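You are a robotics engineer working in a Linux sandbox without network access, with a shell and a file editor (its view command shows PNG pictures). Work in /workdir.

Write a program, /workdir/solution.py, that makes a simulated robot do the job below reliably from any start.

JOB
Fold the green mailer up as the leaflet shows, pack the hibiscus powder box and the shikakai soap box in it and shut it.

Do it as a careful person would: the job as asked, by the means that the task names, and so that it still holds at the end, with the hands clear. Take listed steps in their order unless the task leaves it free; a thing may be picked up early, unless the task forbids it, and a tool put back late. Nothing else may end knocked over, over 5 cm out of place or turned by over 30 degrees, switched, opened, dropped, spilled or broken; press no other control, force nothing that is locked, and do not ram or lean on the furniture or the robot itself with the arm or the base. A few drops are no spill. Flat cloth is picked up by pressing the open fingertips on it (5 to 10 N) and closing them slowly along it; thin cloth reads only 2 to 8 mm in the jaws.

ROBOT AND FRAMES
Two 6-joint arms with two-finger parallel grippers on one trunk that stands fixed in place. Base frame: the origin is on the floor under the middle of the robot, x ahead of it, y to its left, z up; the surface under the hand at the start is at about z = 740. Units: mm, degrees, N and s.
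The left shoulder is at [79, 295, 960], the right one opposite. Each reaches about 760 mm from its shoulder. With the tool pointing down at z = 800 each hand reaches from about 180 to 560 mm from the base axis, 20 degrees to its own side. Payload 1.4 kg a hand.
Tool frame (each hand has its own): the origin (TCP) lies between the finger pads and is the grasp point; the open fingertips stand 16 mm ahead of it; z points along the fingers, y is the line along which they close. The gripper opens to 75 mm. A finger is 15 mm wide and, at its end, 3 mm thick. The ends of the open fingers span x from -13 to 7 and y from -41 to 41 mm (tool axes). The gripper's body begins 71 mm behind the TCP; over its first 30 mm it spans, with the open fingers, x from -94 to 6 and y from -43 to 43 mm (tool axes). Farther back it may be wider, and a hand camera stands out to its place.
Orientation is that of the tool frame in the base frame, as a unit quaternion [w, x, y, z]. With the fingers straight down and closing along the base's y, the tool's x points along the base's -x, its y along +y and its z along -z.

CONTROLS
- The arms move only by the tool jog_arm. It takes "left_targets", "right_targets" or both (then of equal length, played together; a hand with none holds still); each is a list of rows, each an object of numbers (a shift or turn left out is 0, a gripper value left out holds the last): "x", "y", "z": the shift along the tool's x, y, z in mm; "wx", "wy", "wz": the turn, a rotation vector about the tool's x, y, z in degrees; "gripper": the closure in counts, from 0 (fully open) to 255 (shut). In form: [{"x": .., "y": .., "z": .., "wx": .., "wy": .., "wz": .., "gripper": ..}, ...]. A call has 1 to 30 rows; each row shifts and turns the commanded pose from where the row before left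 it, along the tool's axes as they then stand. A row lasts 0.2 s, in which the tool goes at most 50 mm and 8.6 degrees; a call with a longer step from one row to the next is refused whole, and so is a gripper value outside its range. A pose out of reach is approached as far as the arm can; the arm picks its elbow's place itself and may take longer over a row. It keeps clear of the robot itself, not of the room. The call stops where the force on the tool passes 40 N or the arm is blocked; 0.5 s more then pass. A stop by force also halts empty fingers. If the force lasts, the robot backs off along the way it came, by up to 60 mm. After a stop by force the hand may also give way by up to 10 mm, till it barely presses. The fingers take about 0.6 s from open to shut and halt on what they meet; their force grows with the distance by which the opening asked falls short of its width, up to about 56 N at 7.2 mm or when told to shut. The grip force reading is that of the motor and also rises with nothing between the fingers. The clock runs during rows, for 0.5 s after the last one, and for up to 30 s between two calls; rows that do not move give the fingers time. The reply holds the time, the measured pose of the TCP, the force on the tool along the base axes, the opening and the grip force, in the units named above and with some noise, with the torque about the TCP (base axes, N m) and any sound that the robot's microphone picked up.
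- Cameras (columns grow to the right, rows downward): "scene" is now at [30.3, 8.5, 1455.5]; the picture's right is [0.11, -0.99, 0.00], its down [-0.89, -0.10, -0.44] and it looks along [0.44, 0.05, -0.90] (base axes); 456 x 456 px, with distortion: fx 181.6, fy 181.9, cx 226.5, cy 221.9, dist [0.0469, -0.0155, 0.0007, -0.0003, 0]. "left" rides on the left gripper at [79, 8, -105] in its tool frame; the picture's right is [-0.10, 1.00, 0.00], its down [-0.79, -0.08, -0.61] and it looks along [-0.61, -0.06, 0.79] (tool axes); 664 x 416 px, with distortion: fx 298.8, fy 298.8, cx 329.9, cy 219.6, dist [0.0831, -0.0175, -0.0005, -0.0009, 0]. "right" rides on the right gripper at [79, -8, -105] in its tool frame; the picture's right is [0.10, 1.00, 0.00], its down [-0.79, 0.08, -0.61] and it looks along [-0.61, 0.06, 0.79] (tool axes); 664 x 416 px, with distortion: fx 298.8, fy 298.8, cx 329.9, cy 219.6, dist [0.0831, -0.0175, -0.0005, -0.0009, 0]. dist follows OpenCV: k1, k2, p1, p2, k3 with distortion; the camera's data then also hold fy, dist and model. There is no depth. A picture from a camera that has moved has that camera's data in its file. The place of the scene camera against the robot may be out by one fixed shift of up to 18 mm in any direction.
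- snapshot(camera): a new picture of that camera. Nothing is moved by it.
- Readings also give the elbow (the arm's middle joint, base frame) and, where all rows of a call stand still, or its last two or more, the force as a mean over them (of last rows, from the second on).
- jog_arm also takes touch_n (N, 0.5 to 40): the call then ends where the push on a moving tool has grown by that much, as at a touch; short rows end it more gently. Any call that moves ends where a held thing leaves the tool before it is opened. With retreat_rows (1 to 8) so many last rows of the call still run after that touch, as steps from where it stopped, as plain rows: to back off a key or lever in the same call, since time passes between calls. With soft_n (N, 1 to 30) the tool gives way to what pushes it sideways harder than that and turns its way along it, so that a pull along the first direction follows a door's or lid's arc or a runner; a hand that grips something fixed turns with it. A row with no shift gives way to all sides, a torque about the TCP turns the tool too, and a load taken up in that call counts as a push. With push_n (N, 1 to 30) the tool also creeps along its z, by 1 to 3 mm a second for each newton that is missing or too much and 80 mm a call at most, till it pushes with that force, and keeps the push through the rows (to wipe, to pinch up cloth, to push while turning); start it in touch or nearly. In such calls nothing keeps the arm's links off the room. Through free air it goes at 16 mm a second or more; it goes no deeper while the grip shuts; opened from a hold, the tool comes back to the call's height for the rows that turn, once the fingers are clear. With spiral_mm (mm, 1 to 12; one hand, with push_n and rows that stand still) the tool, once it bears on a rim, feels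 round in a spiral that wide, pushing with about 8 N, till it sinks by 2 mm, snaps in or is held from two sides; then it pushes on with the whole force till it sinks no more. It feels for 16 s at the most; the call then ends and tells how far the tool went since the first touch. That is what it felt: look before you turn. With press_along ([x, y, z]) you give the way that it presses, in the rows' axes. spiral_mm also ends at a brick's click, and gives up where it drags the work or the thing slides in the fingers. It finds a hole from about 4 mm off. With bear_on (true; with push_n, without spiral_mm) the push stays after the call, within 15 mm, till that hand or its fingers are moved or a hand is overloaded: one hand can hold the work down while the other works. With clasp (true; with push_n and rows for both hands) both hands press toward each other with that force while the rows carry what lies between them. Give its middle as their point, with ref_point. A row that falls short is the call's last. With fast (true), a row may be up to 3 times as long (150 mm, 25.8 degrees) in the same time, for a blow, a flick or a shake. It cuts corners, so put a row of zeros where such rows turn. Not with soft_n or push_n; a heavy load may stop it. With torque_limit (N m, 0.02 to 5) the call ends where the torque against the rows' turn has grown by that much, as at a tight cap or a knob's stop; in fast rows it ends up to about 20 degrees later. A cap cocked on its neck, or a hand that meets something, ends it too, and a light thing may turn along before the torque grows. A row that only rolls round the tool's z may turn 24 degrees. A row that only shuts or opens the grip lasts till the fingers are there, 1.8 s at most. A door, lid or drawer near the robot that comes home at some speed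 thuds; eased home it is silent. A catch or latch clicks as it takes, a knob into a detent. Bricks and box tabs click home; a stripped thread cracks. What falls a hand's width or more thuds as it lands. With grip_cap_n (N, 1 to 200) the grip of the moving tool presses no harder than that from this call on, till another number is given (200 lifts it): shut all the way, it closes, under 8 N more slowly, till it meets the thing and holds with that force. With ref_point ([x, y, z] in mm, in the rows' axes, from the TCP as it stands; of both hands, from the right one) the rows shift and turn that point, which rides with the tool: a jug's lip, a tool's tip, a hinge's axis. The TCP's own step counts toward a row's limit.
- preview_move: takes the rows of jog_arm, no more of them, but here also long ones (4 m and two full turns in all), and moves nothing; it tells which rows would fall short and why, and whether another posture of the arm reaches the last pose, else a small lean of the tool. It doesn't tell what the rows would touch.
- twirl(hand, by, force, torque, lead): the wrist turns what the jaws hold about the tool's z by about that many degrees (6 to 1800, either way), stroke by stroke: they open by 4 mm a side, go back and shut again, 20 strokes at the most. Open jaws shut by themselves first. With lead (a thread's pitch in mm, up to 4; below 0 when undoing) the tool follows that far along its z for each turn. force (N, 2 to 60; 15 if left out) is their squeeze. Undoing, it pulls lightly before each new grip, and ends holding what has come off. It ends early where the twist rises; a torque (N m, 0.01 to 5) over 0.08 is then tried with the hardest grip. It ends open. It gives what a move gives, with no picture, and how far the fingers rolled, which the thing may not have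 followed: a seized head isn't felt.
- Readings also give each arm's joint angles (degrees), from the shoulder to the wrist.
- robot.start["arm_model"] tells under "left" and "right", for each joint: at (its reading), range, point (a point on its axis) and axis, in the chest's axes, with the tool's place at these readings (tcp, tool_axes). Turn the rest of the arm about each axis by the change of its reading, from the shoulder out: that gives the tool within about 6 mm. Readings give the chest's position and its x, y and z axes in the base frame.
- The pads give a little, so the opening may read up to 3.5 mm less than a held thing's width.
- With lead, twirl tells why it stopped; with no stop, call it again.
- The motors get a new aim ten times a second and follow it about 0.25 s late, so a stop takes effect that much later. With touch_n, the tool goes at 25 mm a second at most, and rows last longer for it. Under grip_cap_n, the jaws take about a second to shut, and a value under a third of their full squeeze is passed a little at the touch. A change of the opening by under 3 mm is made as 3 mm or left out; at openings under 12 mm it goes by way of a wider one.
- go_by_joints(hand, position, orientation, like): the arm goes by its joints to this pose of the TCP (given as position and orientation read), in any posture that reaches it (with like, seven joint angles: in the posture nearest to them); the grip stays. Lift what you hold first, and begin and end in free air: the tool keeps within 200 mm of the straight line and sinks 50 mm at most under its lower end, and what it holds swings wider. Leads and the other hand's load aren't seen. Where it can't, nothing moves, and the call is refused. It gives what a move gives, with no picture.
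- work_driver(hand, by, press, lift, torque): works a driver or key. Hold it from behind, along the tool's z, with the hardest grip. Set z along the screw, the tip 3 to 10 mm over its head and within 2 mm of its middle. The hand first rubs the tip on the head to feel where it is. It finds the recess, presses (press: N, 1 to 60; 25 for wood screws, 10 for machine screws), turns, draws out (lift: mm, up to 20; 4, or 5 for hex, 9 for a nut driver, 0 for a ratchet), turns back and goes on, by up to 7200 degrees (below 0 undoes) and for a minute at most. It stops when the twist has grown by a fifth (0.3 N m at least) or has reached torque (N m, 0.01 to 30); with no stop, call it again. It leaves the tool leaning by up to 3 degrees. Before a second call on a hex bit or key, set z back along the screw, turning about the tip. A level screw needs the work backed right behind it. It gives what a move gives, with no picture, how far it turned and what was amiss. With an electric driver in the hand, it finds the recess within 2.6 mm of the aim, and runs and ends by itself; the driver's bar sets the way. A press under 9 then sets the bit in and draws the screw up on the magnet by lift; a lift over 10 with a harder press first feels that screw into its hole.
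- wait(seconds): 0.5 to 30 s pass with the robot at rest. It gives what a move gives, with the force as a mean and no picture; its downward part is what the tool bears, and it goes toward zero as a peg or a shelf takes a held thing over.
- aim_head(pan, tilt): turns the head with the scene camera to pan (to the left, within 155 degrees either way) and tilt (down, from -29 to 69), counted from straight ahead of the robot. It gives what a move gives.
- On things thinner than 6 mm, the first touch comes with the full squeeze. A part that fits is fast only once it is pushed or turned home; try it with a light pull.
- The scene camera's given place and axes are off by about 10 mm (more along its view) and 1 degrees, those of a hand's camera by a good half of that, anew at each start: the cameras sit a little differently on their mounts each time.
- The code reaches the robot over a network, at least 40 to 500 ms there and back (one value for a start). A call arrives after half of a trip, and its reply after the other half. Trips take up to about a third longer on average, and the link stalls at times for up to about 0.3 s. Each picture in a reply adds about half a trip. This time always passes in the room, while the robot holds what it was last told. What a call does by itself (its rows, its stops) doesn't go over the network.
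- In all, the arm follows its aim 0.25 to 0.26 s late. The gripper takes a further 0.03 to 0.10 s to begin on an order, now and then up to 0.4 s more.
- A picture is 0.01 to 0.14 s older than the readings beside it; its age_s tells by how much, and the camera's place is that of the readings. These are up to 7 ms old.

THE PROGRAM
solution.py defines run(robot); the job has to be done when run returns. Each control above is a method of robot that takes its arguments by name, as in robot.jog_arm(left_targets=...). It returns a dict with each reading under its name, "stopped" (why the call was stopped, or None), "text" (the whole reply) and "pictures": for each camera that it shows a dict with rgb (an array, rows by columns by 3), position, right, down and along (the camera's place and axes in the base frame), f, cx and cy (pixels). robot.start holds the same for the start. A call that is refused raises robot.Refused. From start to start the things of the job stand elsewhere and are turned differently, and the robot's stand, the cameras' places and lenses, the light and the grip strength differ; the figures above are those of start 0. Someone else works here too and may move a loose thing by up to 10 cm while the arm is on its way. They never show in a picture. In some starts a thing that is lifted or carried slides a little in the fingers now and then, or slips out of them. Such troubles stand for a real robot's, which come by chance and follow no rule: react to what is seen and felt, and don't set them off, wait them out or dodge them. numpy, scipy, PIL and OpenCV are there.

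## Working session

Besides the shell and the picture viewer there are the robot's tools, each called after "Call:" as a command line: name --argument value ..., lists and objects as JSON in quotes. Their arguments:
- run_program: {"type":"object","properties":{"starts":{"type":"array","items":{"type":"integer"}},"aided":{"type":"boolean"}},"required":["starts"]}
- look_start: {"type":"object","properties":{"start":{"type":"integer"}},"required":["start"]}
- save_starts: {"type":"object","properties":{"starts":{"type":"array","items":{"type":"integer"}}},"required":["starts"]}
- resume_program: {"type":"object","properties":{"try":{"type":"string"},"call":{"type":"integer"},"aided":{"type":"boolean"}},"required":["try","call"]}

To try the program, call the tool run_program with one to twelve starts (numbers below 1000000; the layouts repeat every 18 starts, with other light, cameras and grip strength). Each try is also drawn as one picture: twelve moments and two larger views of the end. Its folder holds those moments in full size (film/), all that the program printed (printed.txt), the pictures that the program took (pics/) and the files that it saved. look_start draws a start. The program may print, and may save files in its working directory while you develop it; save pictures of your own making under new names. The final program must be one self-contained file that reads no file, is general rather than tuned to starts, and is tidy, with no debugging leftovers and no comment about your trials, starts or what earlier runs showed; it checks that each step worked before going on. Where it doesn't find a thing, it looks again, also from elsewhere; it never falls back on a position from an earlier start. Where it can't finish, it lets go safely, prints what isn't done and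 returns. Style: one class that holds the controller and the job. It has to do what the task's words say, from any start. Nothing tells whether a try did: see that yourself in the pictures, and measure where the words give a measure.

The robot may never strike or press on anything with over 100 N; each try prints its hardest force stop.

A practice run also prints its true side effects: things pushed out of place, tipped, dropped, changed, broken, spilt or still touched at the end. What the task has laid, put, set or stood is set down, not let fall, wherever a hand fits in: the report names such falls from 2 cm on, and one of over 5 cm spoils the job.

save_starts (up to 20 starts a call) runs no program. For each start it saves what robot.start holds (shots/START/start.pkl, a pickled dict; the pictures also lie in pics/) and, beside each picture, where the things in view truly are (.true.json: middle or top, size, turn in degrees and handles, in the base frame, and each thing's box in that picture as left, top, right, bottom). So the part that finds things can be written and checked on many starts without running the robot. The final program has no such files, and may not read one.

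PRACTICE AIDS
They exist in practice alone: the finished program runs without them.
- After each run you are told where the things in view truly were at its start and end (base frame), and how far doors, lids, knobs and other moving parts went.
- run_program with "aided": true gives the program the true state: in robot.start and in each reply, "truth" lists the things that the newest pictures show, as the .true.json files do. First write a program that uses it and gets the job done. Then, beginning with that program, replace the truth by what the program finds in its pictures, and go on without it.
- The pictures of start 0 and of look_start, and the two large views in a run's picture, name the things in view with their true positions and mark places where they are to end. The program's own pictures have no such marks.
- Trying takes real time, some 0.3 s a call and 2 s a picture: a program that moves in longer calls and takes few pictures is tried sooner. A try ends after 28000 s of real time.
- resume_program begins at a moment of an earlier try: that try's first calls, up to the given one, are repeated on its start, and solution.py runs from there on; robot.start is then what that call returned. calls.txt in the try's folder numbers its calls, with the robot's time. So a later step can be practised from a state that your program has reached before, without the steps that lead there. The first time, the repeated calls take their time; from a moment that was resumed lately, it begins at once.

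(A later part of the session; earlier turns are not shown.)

View /workdir/pics/a.png

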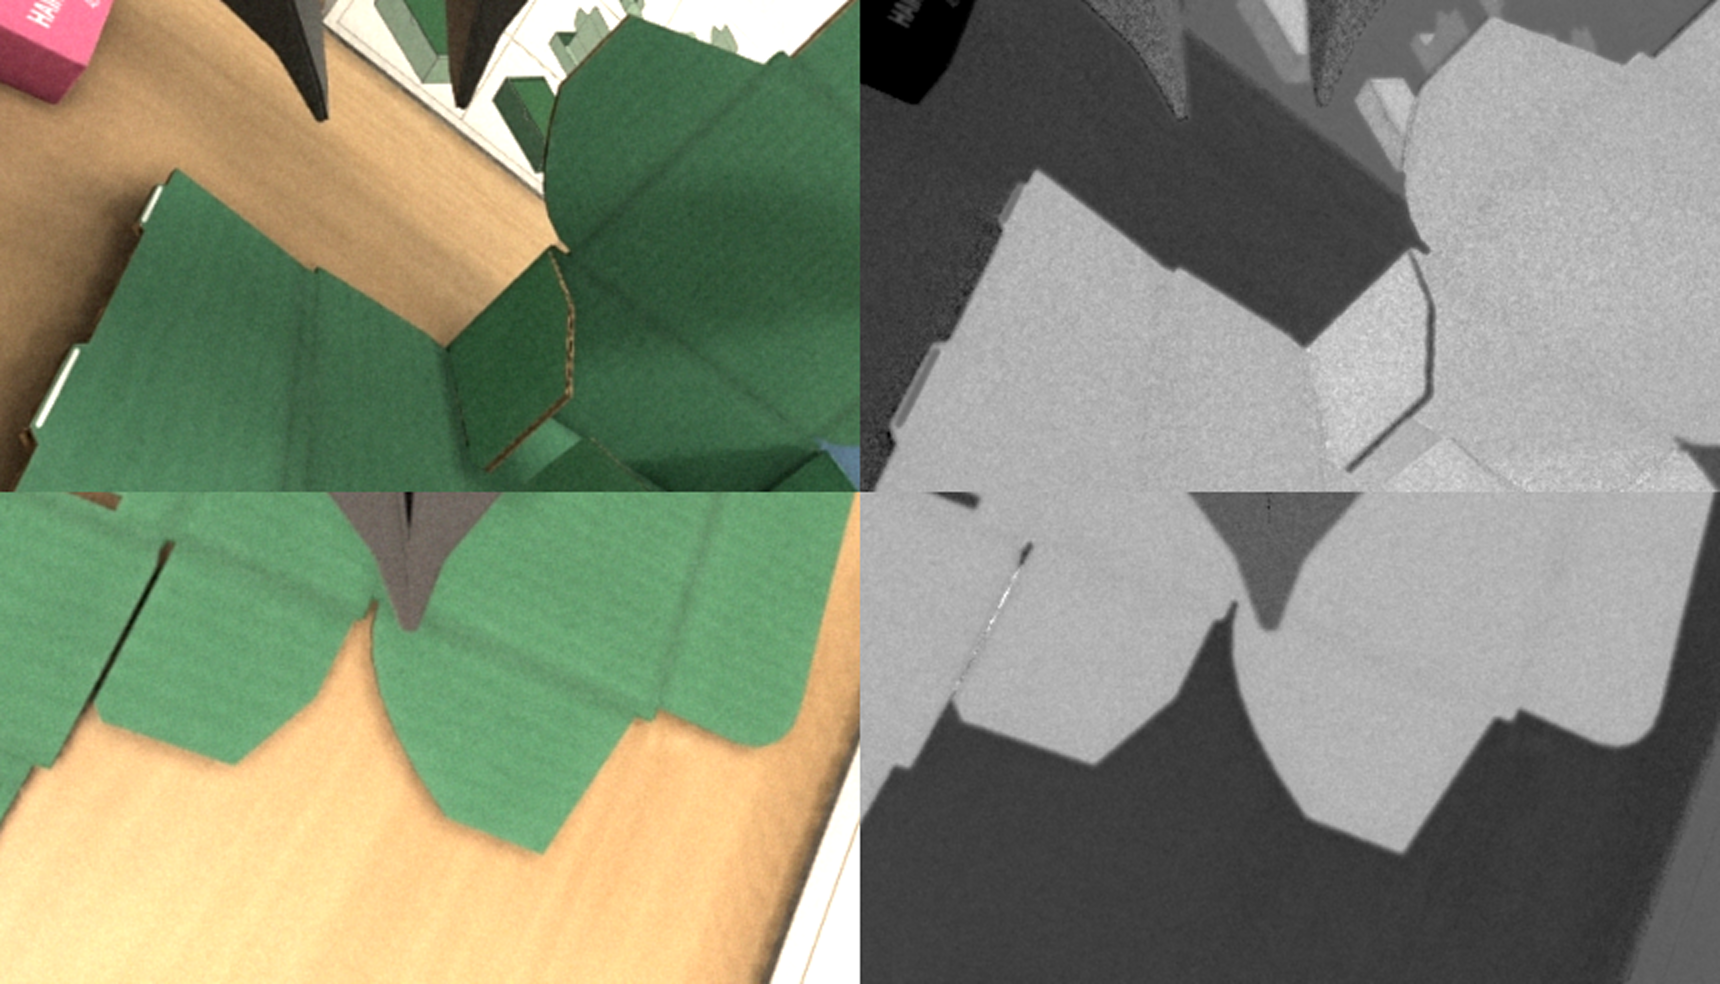

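```bash
cd /workdir; ls; ls dev; wc -l dev/*.py; cat dev/build.sh dev/dr.sh
```

```text
dev
geo.py
pics
runs
shots
solution.py
start0
an.py
build.sh
calib.py
cam.py
crop.py
ctl.py
dr.sh
dry.py
e1.py
e10.py
e11.py
e12.py
e13.py
e14.py
e15.py
e16.py
e17.py
e18.py
e19.py
e2.py
e20.py
e21.py
e22.py
e23.py
e24.py
e25.py
e26.py
e27.py
e28.py
e29.py
e3.py
e30.py
e31.py
e32.py
e33.py
e34.py
e35.py
e36.py
e37.py
e38.py
e39.py
e4.py
e40.py
e41.py
e42.py
e43.py
e44.py
e45.py
e46.py
e5.py
e6.py
e7.py
e8.py
e9.py
geom.py
kin.py
lib0.py
model.py
mont.py
prim.py
t1.py
t2.py
t3.py
t4.py
t5.py
t6.py
v1.py
v2.py
vis0.py
zero.py
     9 dev/an.py
    64 dev/calib.py
    12 dev/cam.py
    10 dev/crop.py
   171 dev/ctl.py
    58 dev/dry.py
    26 dev/e1.py
    35 dev/e10.py
    24 dev/e11.py
    38 dev/e12.py
    16 dev/e13.py
    24 dev/e14.py
    25 dev/e15.py
    20 dev/e16.py
    20 dev/e17.py
    18 dev/e18.py
    11 dev/e19.py
    22 dev/e2.py
     7 dev/e20.py
     4 dev/e21.py
    10 dev/e22.py
    11 dev/e23.py
    10 dev/e24.py
     9 dev/e25.py
     7 dev/e26.py
     4 dev/e27.py
    16 dev/e28.py
     8 dev/e29.py
    16 dev/e3.py
    10 dev/e30.py
     7 dev/e31.py
    18 dev/e32.py
     8 dev/e33.py
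    12 dev/e34.py
     9 dev/e35.py
     5 dev/e36.py
    10 dev/e37.py
     8 dev/e38.py
    16 dev/e39.py
    26 dev/e4.py
     3 dev/e40.py
     3 dev/e41.py
     4 dev/e42.py
     7 dev/e43.py
     7 dev/e44.py
     5 dev/e45.py
     3 dev/e46.py
    19 dev/e5.py
    18 dev/e6.py
    33 dev/e7.py
    24 dev/e8.py
    33 dev/e9.py
   131 dev/geom.py
    30 dev/kin.py
    49 dev/lib0.py
    39 dev/model.py
    13 dev/mont.py
   345 dev/prim.py
    11 dev/t1.py
     7 dev/t2.py
    19 dev/t3.py
    14 dev/t4.py
    17 dev/t5.py
    12 dev/t6.py
     9 dev/v1.py
     9 dev/v2.py
    40 dev/vis0.py
    17 dev/zero.py
  1755 total
cd /workdir; cat dev/lib0.py dev/kin.py dev/model.py dev/vis0.py dev/calib.py dev/ctl.py dev/prim.py dev/$1.py > solution.py
cd /workdir/dev; python3 dry.py "$@" | cut -c1-170 | sed 's/ || front:-.(f.1_1)$//' | grep -v 'm[0-9]* front:-.(f.1_1)$' | awk 'NF>5 || /---|Error/' | uniq | head -${N:-40}
```

```bash
cd /workdir/dev; cat lib0.py kin.py model.py vis0.py
```

```text
import numpy as np, cv2, pickle, os, sys
from scipy.spatial.transform import Rotation as Rot
from PIL import Image
np.set_printoptions(precision=1,suppress=True,linewidth=200)
def quatR(q): return Rot.from_quat([q[1],q[2],q[3],q[0]]).as_matrix()
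def Rquat(R):
    x,y,z,w=Rot.from_matrix(R).as_quat(); return [float(w),float(x),float(y),float(z)]
def rot(axis,deg): 
    a=np.asarray(axis,float); return Rot.from_rotvec(a/np.linalg.norm(a)*np.radians(deg)).as_matrix()
def unit(v):
    v=np.asarray(v,float); return v/np.linalg.norm(v)
DOWN=np.diag([-1.,1,-1])
X,Y,Z=np.eye(3)
class Bot:
    def __init__(s,robot):
        s.r=robot; s.last=robot.start
        s.cmd={h:s.pose(h) for h in ('left','right')}
    def pose(s,h):
        return np.array(s.last[h+'_position'],float),quatR(s.last[h+'_orientation'])
    def rows(s,h,p,R,n):
        p0,R0=s.cmd[h]; rv=Rot.from_matrix(R0.T@R).as_rotvec()
        out=[];Rk=R0
        for k in range(n):
            d=Rk.T@(p-p0)/n; w=np.degrees(rv)/n
            out.append(dict(x=d[0],y=d[1],z=d[2],wx=w[0],wy=w[1],wz=w[2]))
            Rk=Rk@Rot.from_rotvec(rv/n).as_matrix()
        return out
    def go(s,grip=None,step=40,**kw):
        T={h:kw.pop(h) for h in ('left','right') if h in kw}
        n=1
        for h,(p,R) in T.items():
            p0,R0=s.cmd[h]
            n=max(n,int(np.ceil(np.linalg.norm(np.array(p)-p0)/step)),int(np.ceil(np.degrees(Rot.from_matrix(R0.T@R).magnitude())/8)))
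        rows={h:s.rows(h,np.array(p,float),R,n) for h,(p,R) in T.items()}
        if grip is not None:
            for h in rows: rows[h][0]['gripper']=grip
        for k in range(0,n,30):
            s.last=s.r.jog_arm(**{h+'_targets':[{a:float(b) for a,b in r.items()} for r in rows[h][k:k+30]] for h in rows},**kw)
        for h,(p,R) in T.items():
            s.cmd[h]=(np.array(p,float),R)
            pm,Rm=s.pose(h)
            if getattr(s,'verbose',0): print('t',s.last['time'],h,'cmd',np.array(p,float),'err',pm-p,'rot',np.degrees(Rot.from_matrix(Rm@R.T).as_rotvec()),'F',s.last[h+'_wrist_force'],'q',s.last[h+'_joint angles'],s.last['stopped'])
        return s.last
    def snap(s,cam,name=None):
        r=s.r.snapshot(camera=cam)
        if not hasattr(s,'log'): s.log=[]
        s.log.append(dict(name=name,cam=cam,pic=r['pictures'][cam],read={k:v for k,v in s.last.items() if k not in('pictures',)},truth=r.get('truth')))
        pickle.dump(s.log,open('log.pkl','wb'))
        return r['pictures'][cam]
QLIM=np.array([[-148,173],[-88,118],[2,175],[-88,88],[2,178],[-118,118]],float)
SIDE={'left':1,'right':-1}
def Rx(a):
    c,s=np.cos(np.radians(a)),np.sin(np.radians(a)); return np.array([[1,0,0],[0,c,-s],[0,s,c]])
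def Ry(a):
    c,s=np.cos(np.radians(a)),np.sin(np.radians(a)); return np.array([[c,0,s],[0,1,0],[-s,0,c]])
def Rz(a):
    c,s=np.cos(np.radians(a)),np.sin(np.radians(a)); return np.array([[c,-s,0],[s,c,0],[0,0,1]])
def fk(h,q,full=False):
    s=SIDE[h]; R=Rz(-s*q[0]); b=np.array([60,300.*s,960]); sh=b+R@[20,0,0]
    R2=R@Ry(q[1]); el=sh+R2@[0,0,264]
    R3=R2@Ry(q[2]-90); wr=el+R3@[245,0,60]
    R4=R3@Ry(q[3]-90); W=wr+R4@[0,0,-74]
    R5=R4@Rx(s*(q[4]-90)); R6=R5@Rz(s*q[5])
    p=W+R6@[-44,0,-166.3]
    if full: return p,R6@DOWN,[b,sh,el,wr,W],[-s*Z,R[:,1],R[:,1],R[:,1],s*R4[:,0],s*R5[:,2]]
    return p,R6@DOWN
def ik(h,p,Rt):
    s=SIDE[h]; R6=Rt@DOWN; W=np.asarray(p,float)-R6@[-44,0,-166.3]-[60,300.*s,960]
    a=np.degrees(np.arctan2(W[1],W[0])); M=Rz(-a)@R6
    pitch=np.degrees(np.arctan2(M[0,2],M[2,2])); side=np.degrees(-np.arcsin(np.clip(M[1,2],-1,1))); roll=np.degrees(np.arctan2(M[1,0],M[1,1]))
    w=np.array([np.hypot(W[0],W[1])-20,0,W[2]])-Ry(pitch)@[0,0,-74]
    d=np.hypot(w[0],w[2]); L=np.hypot(245,60)
    c=(d*d-264**2-L*L)/(2*264*L)
    bend=np.degrees(np.arccos(np.clip(c,-1,1)))
    q2=np.degrees(np.arctan2(w[0],w[2])-np.arctan2(L*np.sin(np.radians(bend)),264+L*np.cos(np.radians(bend))))
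    q3=bend+np.degrees(np.arctan2(60,245))
    q=np.array([-s*a,q2,q3,pitch+180-q2-q3,90+s*side,s*roll])
    m=min((q-QLIM[:,0]).min(),(QLIM[:,1]-q).min(),(264+L-d)/2)
    return q,m
TABLE=740.0
THICK=2.7
def _mirror(poly): return [(-x,y) for x,y in poly[::-1]]
def _whole(half): return half+_mirror(half)
_EAR=[(89.9,60),(138.5,60.5),(142.3,64),(142.3,102),(117,115.8),(89.9,117.8)]
_WING=[(82,122),(90,124),(101,128.5),(112.5,137),(125,151),(136,168),(136,204),(82,222.7)]
# name: (parent, point on the hinge, hinge axis, outline in the flat blank)
PANELS={'base':(None,(0,0),(1,0),_whole([(93.3,-56.5),(93.3,56.5)])),
 'front':('base',(0,-56.5),(-1,0),_whole([(4,-109.6),(8,-112.5),(10.5,-119.5),(89.9,-119.5),(89.9,-56.5)])),
 'back':('base',(0,56.5),(1,0),_whole([(89.9,56.5),(89.9,119.6)])),
 'lid':('back',(0,119.6),(1,0),_whole([(82,119.6),(82,229.3)])),
 'tuck':('lid',(0,229.3),(1,0),_whole([(77.5,229.3),(77.5,265),(76,273),(71.5,279.2),(65.3,283.5),(58,285.3)]))}
for _n,_s in (('R',1),('L',-1)):
    _m=(lambda p:p) if _s>0 else _mirror
    PANELS['outer'+_n]=('base',(93.3*_s,0),(0,-_s),_m([(93.3,-58),(156.2,-58),(156.2,58),(93.3,58)]))
    PANELS['top'+_n]=('outer'+_n,(156.2*_s,0),(0,-_s),_m([(156.2,-53.5),(163.1,-53.5),(163.1,53.5),(156.2,53.5)]))
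    PANELS['inner'+_n]=('top'+_n,(163.1*_s,0),(0,-_s),_m([(163.1,-53.5),(225.3,-50.6),(225.3,50.6),(163.1,53.5)]))
    PANELS['bear'+_n]=('back',(89.9*_s,88),(0,-_s),_m(_EAR))
    PANELS['fear'+_n]=('front',(89.9*_s,-88),(0,-_s),_m([(x,-y) for x,y in _EAR[::-1]]))
    PANELS['wing'+_n]=('lid',(82*_s,172),(0,-_s),_m(_WING))
SLOTS=[[(s*83.7,t*18.3),(s*88.7,t*18.3),(s*88.7,t*42),(s*83.7,t*42)] for s in (1,-1) for t in (1,-1)]
def frames(ang):
    """Pose (R,t) of each panel: flat blank coordinates (z from the card's middle) to the mailer frame (z from the table)."""
    F={}
    for n,(par,pt,ax,_) in PANELS.items():
        if par is None: F[n]=(np.eye(3),np.array([0,0,THICK/2])); continue
        R=rot([*ax,0],ang.get(n,0.)); p=np.array([*pt,0.]); Rp,tp=F[par]
        F[n]=(Rp@R,Rp@(p-R@p)+tp)
    return F
def outline_samples(step=4.):
    P=[];N=[]
    polys=[np.array(v[3],'f4') for v in PANELS.values()]
    for poly in polys:
        for a,b in zip(poly,np.roll(poly,-1,0)):
            L=np.linalg.norm(b-a); d=(b-a)/L; n=np.array([d[1],-d[0]]); k=int(L/step)
            for t in (np.arange(k)+.5)/max(k,1):
                p=a+t*(b-a)
                if all(cv2.pointPolygonTest(o,tuple(map(float,p+n*e)),False)<0 for o in polys for e in (1,4,7)): P.append([*p,0]);N.append([*n,0])
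    return np.array(P),np.array(N)
def cam_R(p): return np.array([p['right'],p['down'],p['along']],float).T
def project(p,P,R=None,t=None):
    R=cam_R(p) if R is None else R; t=p['position'] if t is None else t
    c=(np.asarray(P,float)-t)@R; z=np.maximum(c[...,2],1e-3)
    x=c[...,0]/z;y=c[...,1]/z;k1,k2,p1,p2,k3=p['dist'];r2=np.minimum(x*x+y*y,4.0)
    f=1+r2*(k1+r2*(k2+r2*k3))
    return np.stack([p['f']*(x*f+2*p1*x*y+p2*(r2+2*x*x))+p['cx'],p['fy']*(y*f+p1*(r2+2*y*y)+2*p2*x*y)+p['cy']],-1)
def ortho(p,c,M,box,sc,R=None,t=None):
    xs=np.arange(box[0],box[1],1/sc);ys=np.arange(box[3],box[2],-1/sc)
    gx,gy=np.meshgrid(xs,ys);P=c+np.stack([gx,gy,0*gx],-1)@M.T
    uv=project(p,P,R,t).astype('f4')
    return cv2.remap(p['rgb'],uv[...,0],uv[...,1],cv2.INTER_CUBIC)
from scipy.optimize import least_squares
from scipy.ndimage import map_coordinates,gaussian_filter
def greenness(p):
    im=cv2.GaussianBlur(p['rgb'].astype('f4'),(0,0),.7); return (im[...,1]-im[...,0])/(im.sum(-1)+20)
def orth(R):
    u,_,v=np.linalg.svd(R); return u@v
PO,NO=outline_samples()
def edge_obs(p,g,R,t,w):
    """outline of the flat blank: camera pose (R,t) in the mailer frame; returns points, tangents, pixels"""
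    P=PO.copy(); P[:,2]=np.where(((t-P)*NO).sum(1)>0,0,THICK); T=np.cross(NO,Z)
    a=project(p,P,R,t); d=project(p,P+T,R,t)-a; d/=np.linalg.norm(d,axis=1)[:,None]+1e-9
    n=np.stack([d[:,1],-d[:,0]],1); n*=np.sign(((project(p,P+NO,R,t)-a)*n).sum(1))[:,None]
    s=np.arange(-w-4,w+4.01,.5); uv=a[:,None]+n[:,None]*s[None,:,None]
    q=map_coordinates(g,[uv[...,1],uv[...,0]],order=1,cval=np.nan)
    ok=~np.isnan(q).any(1)&((P-t)@R[:,2]>30); q=np.nan_to_num(q)
    k=np.argmax((q[:,:-6]-q[:,6:])[:,5:-5],1)+8; i=np.arange(len(P))
    hi,lo=q[i,k-7],q[i,k+7]; ok&=(hi>.08)&(lo<-.045)
    mid=(hi+lo)/2; win=q[i[:,None],k[:,None]+np.arange(-5,6)]
    off=s[k]+.5*(np.clip((win-lo[:,None])/(hi-lo+1e-6)[:,None],0,1).sum(1)-5.5)
    return P[ok],n[ok],(a+n*off[:,None])[ok]
def fit_flat(p,R,t,ws=(30,20,12,6,4,3)):
    g=greenness(p); R0,t0=R,t; x=np.zeros(6)
    for w in ws:
        P,n,U=edge_obs(p,g,R,t,w)
        def res(x): return np.r_[((project(p,P,Rot.from_rotvec(x[:3]/200).as_matrix()@R0,t0+x[3:])-U)*n).sum(1),x*.03*(1+w/3)]
        r=least_squares(res,x,loss='cauchy',f_scale=max(.6,w/4)); x=r.x
        R,t=Rot.from_rotvec(x[:3]/200).as_matrix()@R0,t0+x[3:]
    return R,t,(P,n,U,r.fun[:-6])
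```

```bash
cd /workdir/dev; cat calib.py ctl.py
```

```text
MOUNT_T={h:np.array([79.2,7.85*s,-104.7]) for h,s in SIDE.items()}
MOUNT_R={h:orth(np.array([[-.0976*s,-.7865,-.6099],[.9952,-.0771*s,-.0598*s],[0,-.6128,.7902]])) for h,s in SIDE.items()}
def gravity_moments(h,q):
    p,R,pts,ax=fk(h,q,True)
    loads=[((pts[1]+pts[2])/2,1.2,1),((pts[2]+pts[3])/2,1.0,2),((pts[3]+pts[4])/2,.4,3),(pts[4],.4,4),(p+R@[-36,0,-90],.7,5)]
    piv=pts+[pts[4]]
    return np.array([sum(m*9.81e-3*np.cross(c-piv[j],-Z)@ax[j] for c,m,k in loads if k>=j) for j in range(6)])
APEX=np.array([5.5,38.6,16.])
def find_tips(p,h):
    """Pixels of the two open fingertips in a hand camera's picture."""
    g=greenness(p); lum=cv2.GaussianBlur(p['rgb'].astype('f4').mean(-1),(0,0),.7); out={}
    for sg in (1,-1):
        tip,body=project(p,np.array([APEX*[1,sg,1],[-8,43*sg,-30]]),MOUNT_R[h],MOUNT_T[h]); u,v=body.astype(int)
        g0=np.median(g[v-6:v+7,u-6:u+7]); l0=np.median(lum[v-6:v+7,u-6:u+7])
        x0,y0=int(tip[0])-70,int(tip[1])-45
        big=lambda a: cv2.resize(a[y0:y0+150,x0:x0+140],None,fx=4,fy=4,interpolation=cv2.INTER_LINEAR)
        G=big(g)-g0; m=((G<.075)&(G>-.055)&(big(lum)<2.2*l0+25)).astype('u1')
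        m=cv2.morphologyEx(m,cv2.MORPH_OPEN,cv2.getStructuringElement(cv2.MORPH_ELLIPSE,(15,15)))
        n,lab=cv2.connectedComponents(m); k=lab[min((v-y0)*4,599),np.clip((u-x0)*4,0,559)]
        if k==0: continue
        ys,xs=np.nonzero(lab==k); d=unit(tip-body); s=xs*d[0]+ys*d[1]; top=s>s.max()-8
        c=np.array([xs[top].mean(),ys[top].mean()]); c+=d*(s.max()-c@d)
        width=(s>s.max()-60).sum()/16
        if 110<width<260: out[sg]=(c-1.5)/4+[x0,y0]
    return out
class Calib:
    """Per arm: joint offsets 0:6, sag 6:9, base shift 9:12, base tilt 12:14, camera shift 14:17, camera turn 17:20."""
    SIG=np.r_[.5,.6,.6,2.5,2,2.5, .06,.08,.3, 9,6,5, .3,.5, 4,4,4, .3,.3,.3]
    MEAN=np.r_[0,0,0,0,0,0, .03,.03,.25, 0,0,0, 0,0, 0,0,0, 0,0,0]
    def __init__(s):
        s.x={h:s.MEAN.copy() for h in SIDE}; s.views=[]; s.tips={h:[] for h in SIDE}; s.pic={}
    def true(s,h,q,x=None,g=None):
        x=s.x[h] if x is None else x; g=gravity_moments(h,q) if g is None else g
        p,R=fk(h,q+x[:6]+np.r_[0,x[6:9]*g[1:4],0,0]); b=np.array([60,300.*SIDE[h],960]); T=Rx(x[12])@Ry(x[13])
        return b+x[9:12]+T@(p-b),T@R
    def joints(s,h,p,R):
        x=s.x[h]; b=np.array([60,300.*SIDE[h],960]); T=Rx(x[12])@Ry(x[13])
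        q=ik(h,b+T.T@(p-b-x[9:12]),T.T@R)[0]-x[:6]
        return q-np.r_[0,x[6:9]*gravity_moments(h,q)[1:4],0,0]
    def mount(s,h,x=None):
        x=s.x[h] if x is None else x
        return Rot.from_rotvec(np.radians(x[17:20])).as_matrix()@MOUNT_R[h],MOUNT_T[h]+x[14:17]
    def camera(s,h,q,x=None,g=None):
        p,R=s.true(h,q,x,g); C,t=s.mount(h,x); return R@C,p+R@t
    def pic_joints(s,h,p):
        R=orth(cam_R(p))@MOUNT_R[h].T; return ik(h,p['position']-R@MOUNT_T[h],R)[0]
    def add_flat(s,h,p,blank):
        q=s.pic_joints(h,p); R,t=s.camera(h,q); M=Rz(blank[2]); c=np.array([*blank[:2],TABLE]); s.pic[h]=p
        R,t,(P,n,U,e)=fit_flat(p,M.T@R,M.T@(t-c))
        ok=abs(e)<1.2
        if ok.sum()<60 or ok.mean()<.7: return False
        k=max(1,ok.sum()//50); s.views.append((h,q,gravity_moments(h,q),P[ok][::k],n[ok][::k],U[ok][::k])); return True
    def solve(s,blank,sig=(8,8,2)):
        hs=list(SIDE); blank=np.array(blank,float)
        def res(v):
            b=blank+v[:3]; M=Rz(b[2]); c=np.array([*b[:2],TABLE]); X={h:v[3+20*i:23+20*i] for i,h in enumerate(hs)}; out=[v[:3]/sig]
            for h,q,g,P,n,U in s.views: out.append(((project(s.pic[h],c+P@M.T,*s.camera(h,q,X[h],g))-U)*n).sum(1)*.5)
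            for h in hs:
                out.append((X[h]-s.MEAN)/s.SIG)
                for P,U in s.tips[h]: out.append((project(s.pic[h],P,*s.mount(h,X[h]))-U)*2)
            return np.concatenate(out)
        r=least_squares(res,np.r_[0,0,0,s.x['left'],s.x['right']],loss='soft_l1',f_scale=2,x_scale=np.r_[sig,s.SIG,s.SIG],max_nfev=12)
        s.x={h:r.x[3+20*i:23+20*i] for i,h in enumerate(hs)}; s.rms=np.std(r.fun)
        return blank+r.x[:3]
TIP=np.array([0,0,16.]); KP=np.array([80,80,80,10,10,10.])
NAMES={'front wall':'front','back wall':'back','lid':'lid','tuck flap':'tuck'}
for _a,_b in (('right','R'),('left','L')):
    NAMES.update({_a+' outer wall':'outer'+_b,_a+' wall top':'top'+_b,_a+' inner wall':'inner'+_b,_a+' back ear':'bear'+_b,_a+' front ear':'fear'+_b,_a+' lid wing':'wing'+_b})
def tool(z,y=None,x=None):
    z=unit(z)
    if y is not None: y=unit(y-z*(np.asarray(y)@z)); x=np.cross(y,z)
    else: x=unit(x-z*(np.asarray(x)@z)); y=np.cross(z,x)
    return np.array([x,y,z]).T
def angle(A,B): return np.degrees(Rot.from_matrix(A.T@B).magnitude())
def slerp(A,B,f): return A@Rot.from_rotvec(f*Rot.from_matrix(A.T@B).as_rotvec()).as_matrix()
class Ctl:
    LIMIT=1; box={'h':np.array([514,214,749,13.]),'s':np.array([372,252,749,-177.])}
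    def guess(s,**k): pass
    def mark(s): pass
    def map(s,*a): pass
    def search(s,*a,**k): pass
    def __init__(s,robot,state=None):
        s.r=robot; s.last=robot.start; s.C=Calib(); s.log=[]; s.ang={}; s.calls=0; s.seen={}
        s.cmd={h:s.read(h) for h in SIDE}; s.bias={h:np.zeros(3) for h in SIDE}; s.goal={}
        if state:
            S=pickle.load(open(f'/workdir/runs/{state[0]}/state_{state[1]}.pkl','rb'))
            s.C.x=S['x']; s.cmd=S['cmd']; s.bias=S['bias']; s.goal=S['goal']; s.blank=S['blank']; s.ang=S['ang']; s.calls=S['calls']
    def save(s,name):
        pickle.dump(dict(x=s.C.x,cmd=s.cmd,bias=s.bias,goal=s.goal,blank=s.blank,ang=s.ang,calls=s.calls),open(f'state_{name}.pkl','wb')); print('SAVED',name,'call',s.calls)
    def read(s,h): return np.array(s.last[h+'_position'],float),quatR(s.last[h+'_orientation'])
    def q(s,h): return ik(h,*s.read(h))[0]
    def M(s): return Rz(s.blank[2]),np.array([*s.blank[:2],TABLE])
    def world(s,tip,R):
        M,c=s.M(); return c+M@(np.asarray(tip,float)-R@TIP),M@R
    def tip(s,h):
        g=s.goal[h]; pt=g[2].get('pt',TIP) if len(g)>2 else TIP
        M,c=s.M(); p,R=s.C.true(h,s.q(h)); return M.T@(p+R@pt-c)
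    def margin(s,h,tip,R): return ik(h,*s.world(tip,R))[1]
    def call(s,name,**kw):
        s.last=getattr(s.r,name)(**kw); s.calls+=1; s.truth(s.last); s.clicks=getattr(s,'clicks',0)+sum(l.count('click') for l in s.last['text'].split('\n') if l.startswith('heard')); return s.last
    def sync(s):
        """aided: take the mailer's pose from the truth"""
        F=frames(s.ang); A=[[0,0]]; B=[s.true_blank[:2]]
        for n,p in s.piv.items():
            par,pt=PANELS[n][:2]; pt=(pt[0],{'bear':88.7,'fear':-88.7,'wing':172.7}.get(n[:4],pt[1]))
            if par=='base' or all(abs(v)<3 for v in s.ang.values()): A.append((F[par][0]@[*pt,0]+F[par][1])[:2]); B.append(p[:2])
        A,B=np.array(A,float),np.array(B,float); a,b=A-A.mean(0),B-B.mean(0)
        y=np.degrees(np.arctan2((a[:,0]*b[:,1]-a[:,1]*b[:,0]).sum(),(a*b).sum())) if len(A)>2 else s.true_blank[3]
        s.blank=np.r_[B.mean(0)-Rz(y)[:2,:2]@A.mean(0),y]
    def truth(s,r):
        piv=s.piv={}
        for t in r.get('truth') or []:
            n=NAMES.get(t['name'][13:])
            if n: s.ang[n]=t['now']; piv[n]=t['pivot']
            if t['name'].endswith(' box'): s.box[t['name'][0]]=np.array([*t['centre'],t['yaw']])
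            if t['name']=='green mailer': s.true_blank=(*t['centre'],t['yaw'],t['tilt'])
    def play(s,paths,**kw):
        """paths: hand -> list of (p,R,grip) in reading space, one row each"""
        n=max(len(v) for v in paths.values())
        for k in range(0,n,30):
            args={}
            for h,v in paths.items():
                rows=[]
                for i in range(k,min(k+30,n)):
                    p,R,g=v[min(i,len(v)-1)]; p0,R0=s.cmd[h]; d=R0.T@(p-p0); w=np.degrees(Rot.from_matrix(R0.T@R).as_rotvec())
                    row=dict(zip(('x','y','z','wx','wy','wz'),map(float,np.r_[d,w])))
                    if g is not None: row['gripper']=int(g)
                    rows.append(row); s.cmd[h]=(p,R)
                args[h+'_targets']=rows
            r=s.call('jog_arm',**args,**kw)
            s.note(paths)
            extra=[l for l in r['text'].split('\n') if not any(l.startswith(a) for a in ('time','left_','right_','chest','head pan','left joints','right joints','stops so'))]
            if extra: print('   >>',s.calls,' | '.join(extra)[:90])
            if r['stopped']:
                print(r['stopped']); raise RuntimeError('stop')
                return False
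        return True
    def note(s,paths):
        M,c=s.M(); tb=getattr(s,'true_blank',None); f=lambda v:','.join('%.0f'%a for a in v)
        mv=f(np.r_[(M.T@(np.array(tb[:3])-c))[:2],tb[2]-741,(tb[3]-s.blank[2]+180)%360-180,tb[4]]) if tb else ''
        ch={n:round(a) for n,a in s.ang.items() if abs(a-s.seen.get(n,-99))>.9}; s.seen.update({n:s.ang[n] for n in ch})
        o=' '.join(f"{h[0]}{'*'*(h in paths)} g{f(s.goal[h][0])} e{f(s.tip(h)-s.goal[h][0])} F{f(M.T@s.last[h+'_wrist_force'])} op{s.last[h+'_opening']:.1f}/{s.last[h+'_gripper_force']:.0f}" for h in SIDE if h in s.goal and np.linalg.norm(s.tip(h)-s.goal[h][0])<60)
        open('trace.txt','a').write(f"{s.calls} {o} mv{mv} {' '.join(f'{n}={a}' for n,a in ch.items())}\n")
    def rows(s,h,way,step,turn,grip):
        out=[]; p0,R0=s.cmd[h]
        for w in way:
            o=w[2] if len(w)>2 else {}; pt=o.get('pt',TIP); w=(w[0]+w[1]@(TIP-pt),w[1])
            q=s.C.joints(h,*s.world(w[0],w[1]))
            if 'F' in o:
                M,c=s.M(); p,R,pts,ax=fk(h,q,True); at=p+R@pt
                q=q+np.degrees([(np.cross(a,at-b)@(M@o['F'])+a@(M@o.get('T',0*Z)))/1000 for a,b in zip(ax,pts+pts[4:])]/KP)
            p,R=fk(h,q); p=p+s.bias[h]
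            m=s.margin(h,w[0],w[1]); q=np.clip(q,QLIM[:,0]+1,QLIM[:,1]-1); p,R=fk(h,q); p=p+s.bias[h]
            if m<s.LIMIT: raise RuntimeError(f'margin {h} {w[0]} {m} {q}')
            n=max(1,int(np.ceil(max(np.linalg.norm(p-p0)/step,angle(R0,R)/turn))))
            g=o.get('g',grip)
            out+=[(p0+(p-p0)*i/n,slerp(R0,R,i/n),g) for i in range(1,n+1)]; p0,R0=p,R
        s.goal[h]=(np.array(way[-1][0],float),*way[-1][1:])
        return out
    def move(s,h,*way,step=30,turn=8,grip=None,**kw):
        return s.play({h:s.rows(h,way,step,turn,grip)},**kw)
    def both(s,L,R,step=30,turn=8,**kw):
        return s.play({'left':s.rows('left',L,step,turn,None),'right':s.rows('right',R,step,turn,None)},**kw)
    def swing(s,h,q1,grip=None):
        q0=ik(h,*s.cmd[h])[0]; s.bias[h]=np.zeros(3); n=1
        while True:
            P=[fk(h,q0+(q1-q0)*i/n) for i in range(n+1)]
            if all(np.linalg.norm(a[0]-b[0])<40 and angle(a[1],b[1])<8.3 for a,b in zip(P,P[1:])): break
            n+=1
        return [(*a,grip) for a in P[1:]]
    def high(s,h,p,R):
        """joints of a pose over (p,R) that is clear of the lid"""
        top=TABLE+(265 if s.ang.get('back',0)>10 else 130); b=unit((p-[60,300*SIDE[h],0])*[1,1,0])
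        up=np.cross(R[:,2],-Z); up=up/(np.linalg.norm(up)+1e-9)*np.arccos(np.clip(-R[2,2],-1,1))
        for _,d,f in sorted((abs(d)+60*f,d,f) for d in (0,-30,30,-60,-100,-150) for f in (0,.25,.5,.75,1)):
            P=p+b*d; P[2]=max(P[2],top); Q=Rot.from_rotvec(up*f).as_matrix()@R
            if ik(h,P,Q)[1]>3: return s.C.joints(h,P,Q)
        print('no high pose'); return s.C.joints(h,p,R)
    def swings(s,h,qs,grip=None):
        rows=[]; c0=s.cmd[h]
        for q in qs: rows+=s.swing(h,q,grip); s.cmd[h]=rows[-1][:2]
        s.cmd[h]=c0; return rows
    def fly(s,h,tip,R,o={},grip=None):
        goal=(np.array(tip,float),R,o); tip=tip+R@(TIP-o.get('pt',TIP)); grip=o.get('g',grip)
        m=s.margin(h,tip,R)
        if m<s.LIMIT: raise RuntimeError(f'margin {h} {tip} {m}')
        s.goal[h]=goal; w=s.world(tip,R)
        return s.play({h:s.swings(h,[s.high(h,*s.cmd[h]),s.high(h,*w),s.C.joints(h,*w)],grip)})
    def settle(s,h,tol=.8,n=3):
        M,c=s.M()
        for _ in range(n):
            e=s.goal[h][0]-s.tip(h)
            if np.linalg.norm(e)<tol: break
            s.bias[h]=s.bias[h]+M@e*.9; s.move(h,s.goal[h])
    def grip(s,h,g,**kw): s.play({h:[(*s.cmd[h],g)]*2},**kw)
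    def home(s,*hs,grip=None):
        s.play({h:s.swings(h,[s.high(h,*s.cmd[h]),ik(h,[300,330*SIDE[h],1000],DOWN)[0]],grip) for h in hs})
    def snap(s,cam,name=''):
        r=s.r.snapshot(camera=cam); s.calls+=1; s.truth(r); p=r['pictures'][cam]
        s.log.append(dict(name=name,cam=cam,pic=p,read={k:v for k,v in s.last.items() if k!='pictures'},truth=r.get('truth'),x=dict(s.C.x),blank=getattr(s,'blank',None),ang=dict(s.ang),true_blank=getattr(s,'true_blank',None)))
        pickle.dump(s.log,open('log.pkl','wb')); return p
    def say(s,tag,h,*names):
        M,c=s.M(); tb=getattr(s,'true_blank',None)
        mv=np.r_[(M.T@(np.array(tb[:3])-c))[:2],tb[2]-741,(tb[3]-s.blank[2]+180)%360-180,tb[4]] if tb else ''
        print(f"{tag:10s} t{s.last['time']:.0f} goal",s.goal[h][0],'tip',s.tip(h),'F',M.T@s.last[h+'_wrist_force'],'op',s.last[h+'_opening'],'|',' '.join(f'{n}={s.ang.get(n,np.nan):.0f}' for n in names),'| mv',np.round(mv).astype(int) if tb else '')
    def calibrate(s):
        m=[t for t in s.last['truth'] if t['name']=='green mailer'][0]; s.blank=np.array([*m['centre'][:2],m['yaw']]); M,c=s.M()
        s.home('left','right'); rng=np.random.default_rng(1)
        for h in SIDE:
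            poses=[]; pic=s.r.start['pictures'][h]
            while len(poses)<60:
                R=Rot.from_rotvec(np.radians([rng.uniform(-45,45),rng.uniform(-40,10),0])).as_matrix()@Rz(rng.uniform(-120,120))@DOWN
                p=c+[rng.uniform(-120,150),rng.uniform(-200,200),rng.uniform(50,110)]
                q,mg=ik(h,p,R); Rc=R@MOUNT_R[h]; tc=p+R@MOUNT_T[h]
                if mg<10 or tc[2]<860: continue
                P=c+PO@M.T; uv=project(pic,P,Rc,tc); vis=(uv[:,0]>0)&(uv[:,0]<664)&(uv[:,1]>0)&(uv[:,1]<300)&((P-tc)@Rc[:,2]>50)
                if vis.mean()>.6: poses.append(q)
            Q=np.array(poses); W=Q*[2,2,1,1,1,.6]; pick=[int(np.argmin(Q[:,5]))]
            while len(pick)<8: pick.append(int(np.argmax(np.min(np.linalg.norm(W[:,None]-W[pick],axis=2),1))))
            for k,q in enumerate(sorted(Q[pick],key=lambda q:q[5])):
                s.play({h:s.swing(h,q,0)+[(*fk(h,q),0)]}); p=s.snap(h,'cal'); s.C.add_flat(h,p,s.blank)
                g=greenness(p)
                for sg,u in find_tips(p,h).items():
                    i=u.astype(int)
                    if g[i[1]-12:i[1]-4,i[0]-12:i[0]+12].min()>.06: s.C.tips[h].append((APEX*[1,sg,1],u))
            s.home(h,grip=255)
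        s.blank=s.C.solve(s.blank,(.5,.5,.3)); print('calib',s.C.rms,len(s.C.views),[len(v) for v in s.C.tips.values()],s.blank)

def G(op): return int(round(255*(1-op/75)))
def cs(a): return np.cos(np.radians(a)),np.sin(np.radians(a))
def W(p,R,F=(0,0,0),pt=TIP,op=None,show=0,T=0*Z,**ang):
    o=dict(T=T,F=np.array(F,float),pt=np.array(pt,float),ang=ang,show=show)
    if op is not None: o['g']=G(op)
    return (np.array(p,float),R,o)
def pad(R,op,side,x=0): return np.array([x,np.sign(R[:,1]@side)*op/2,16])
```

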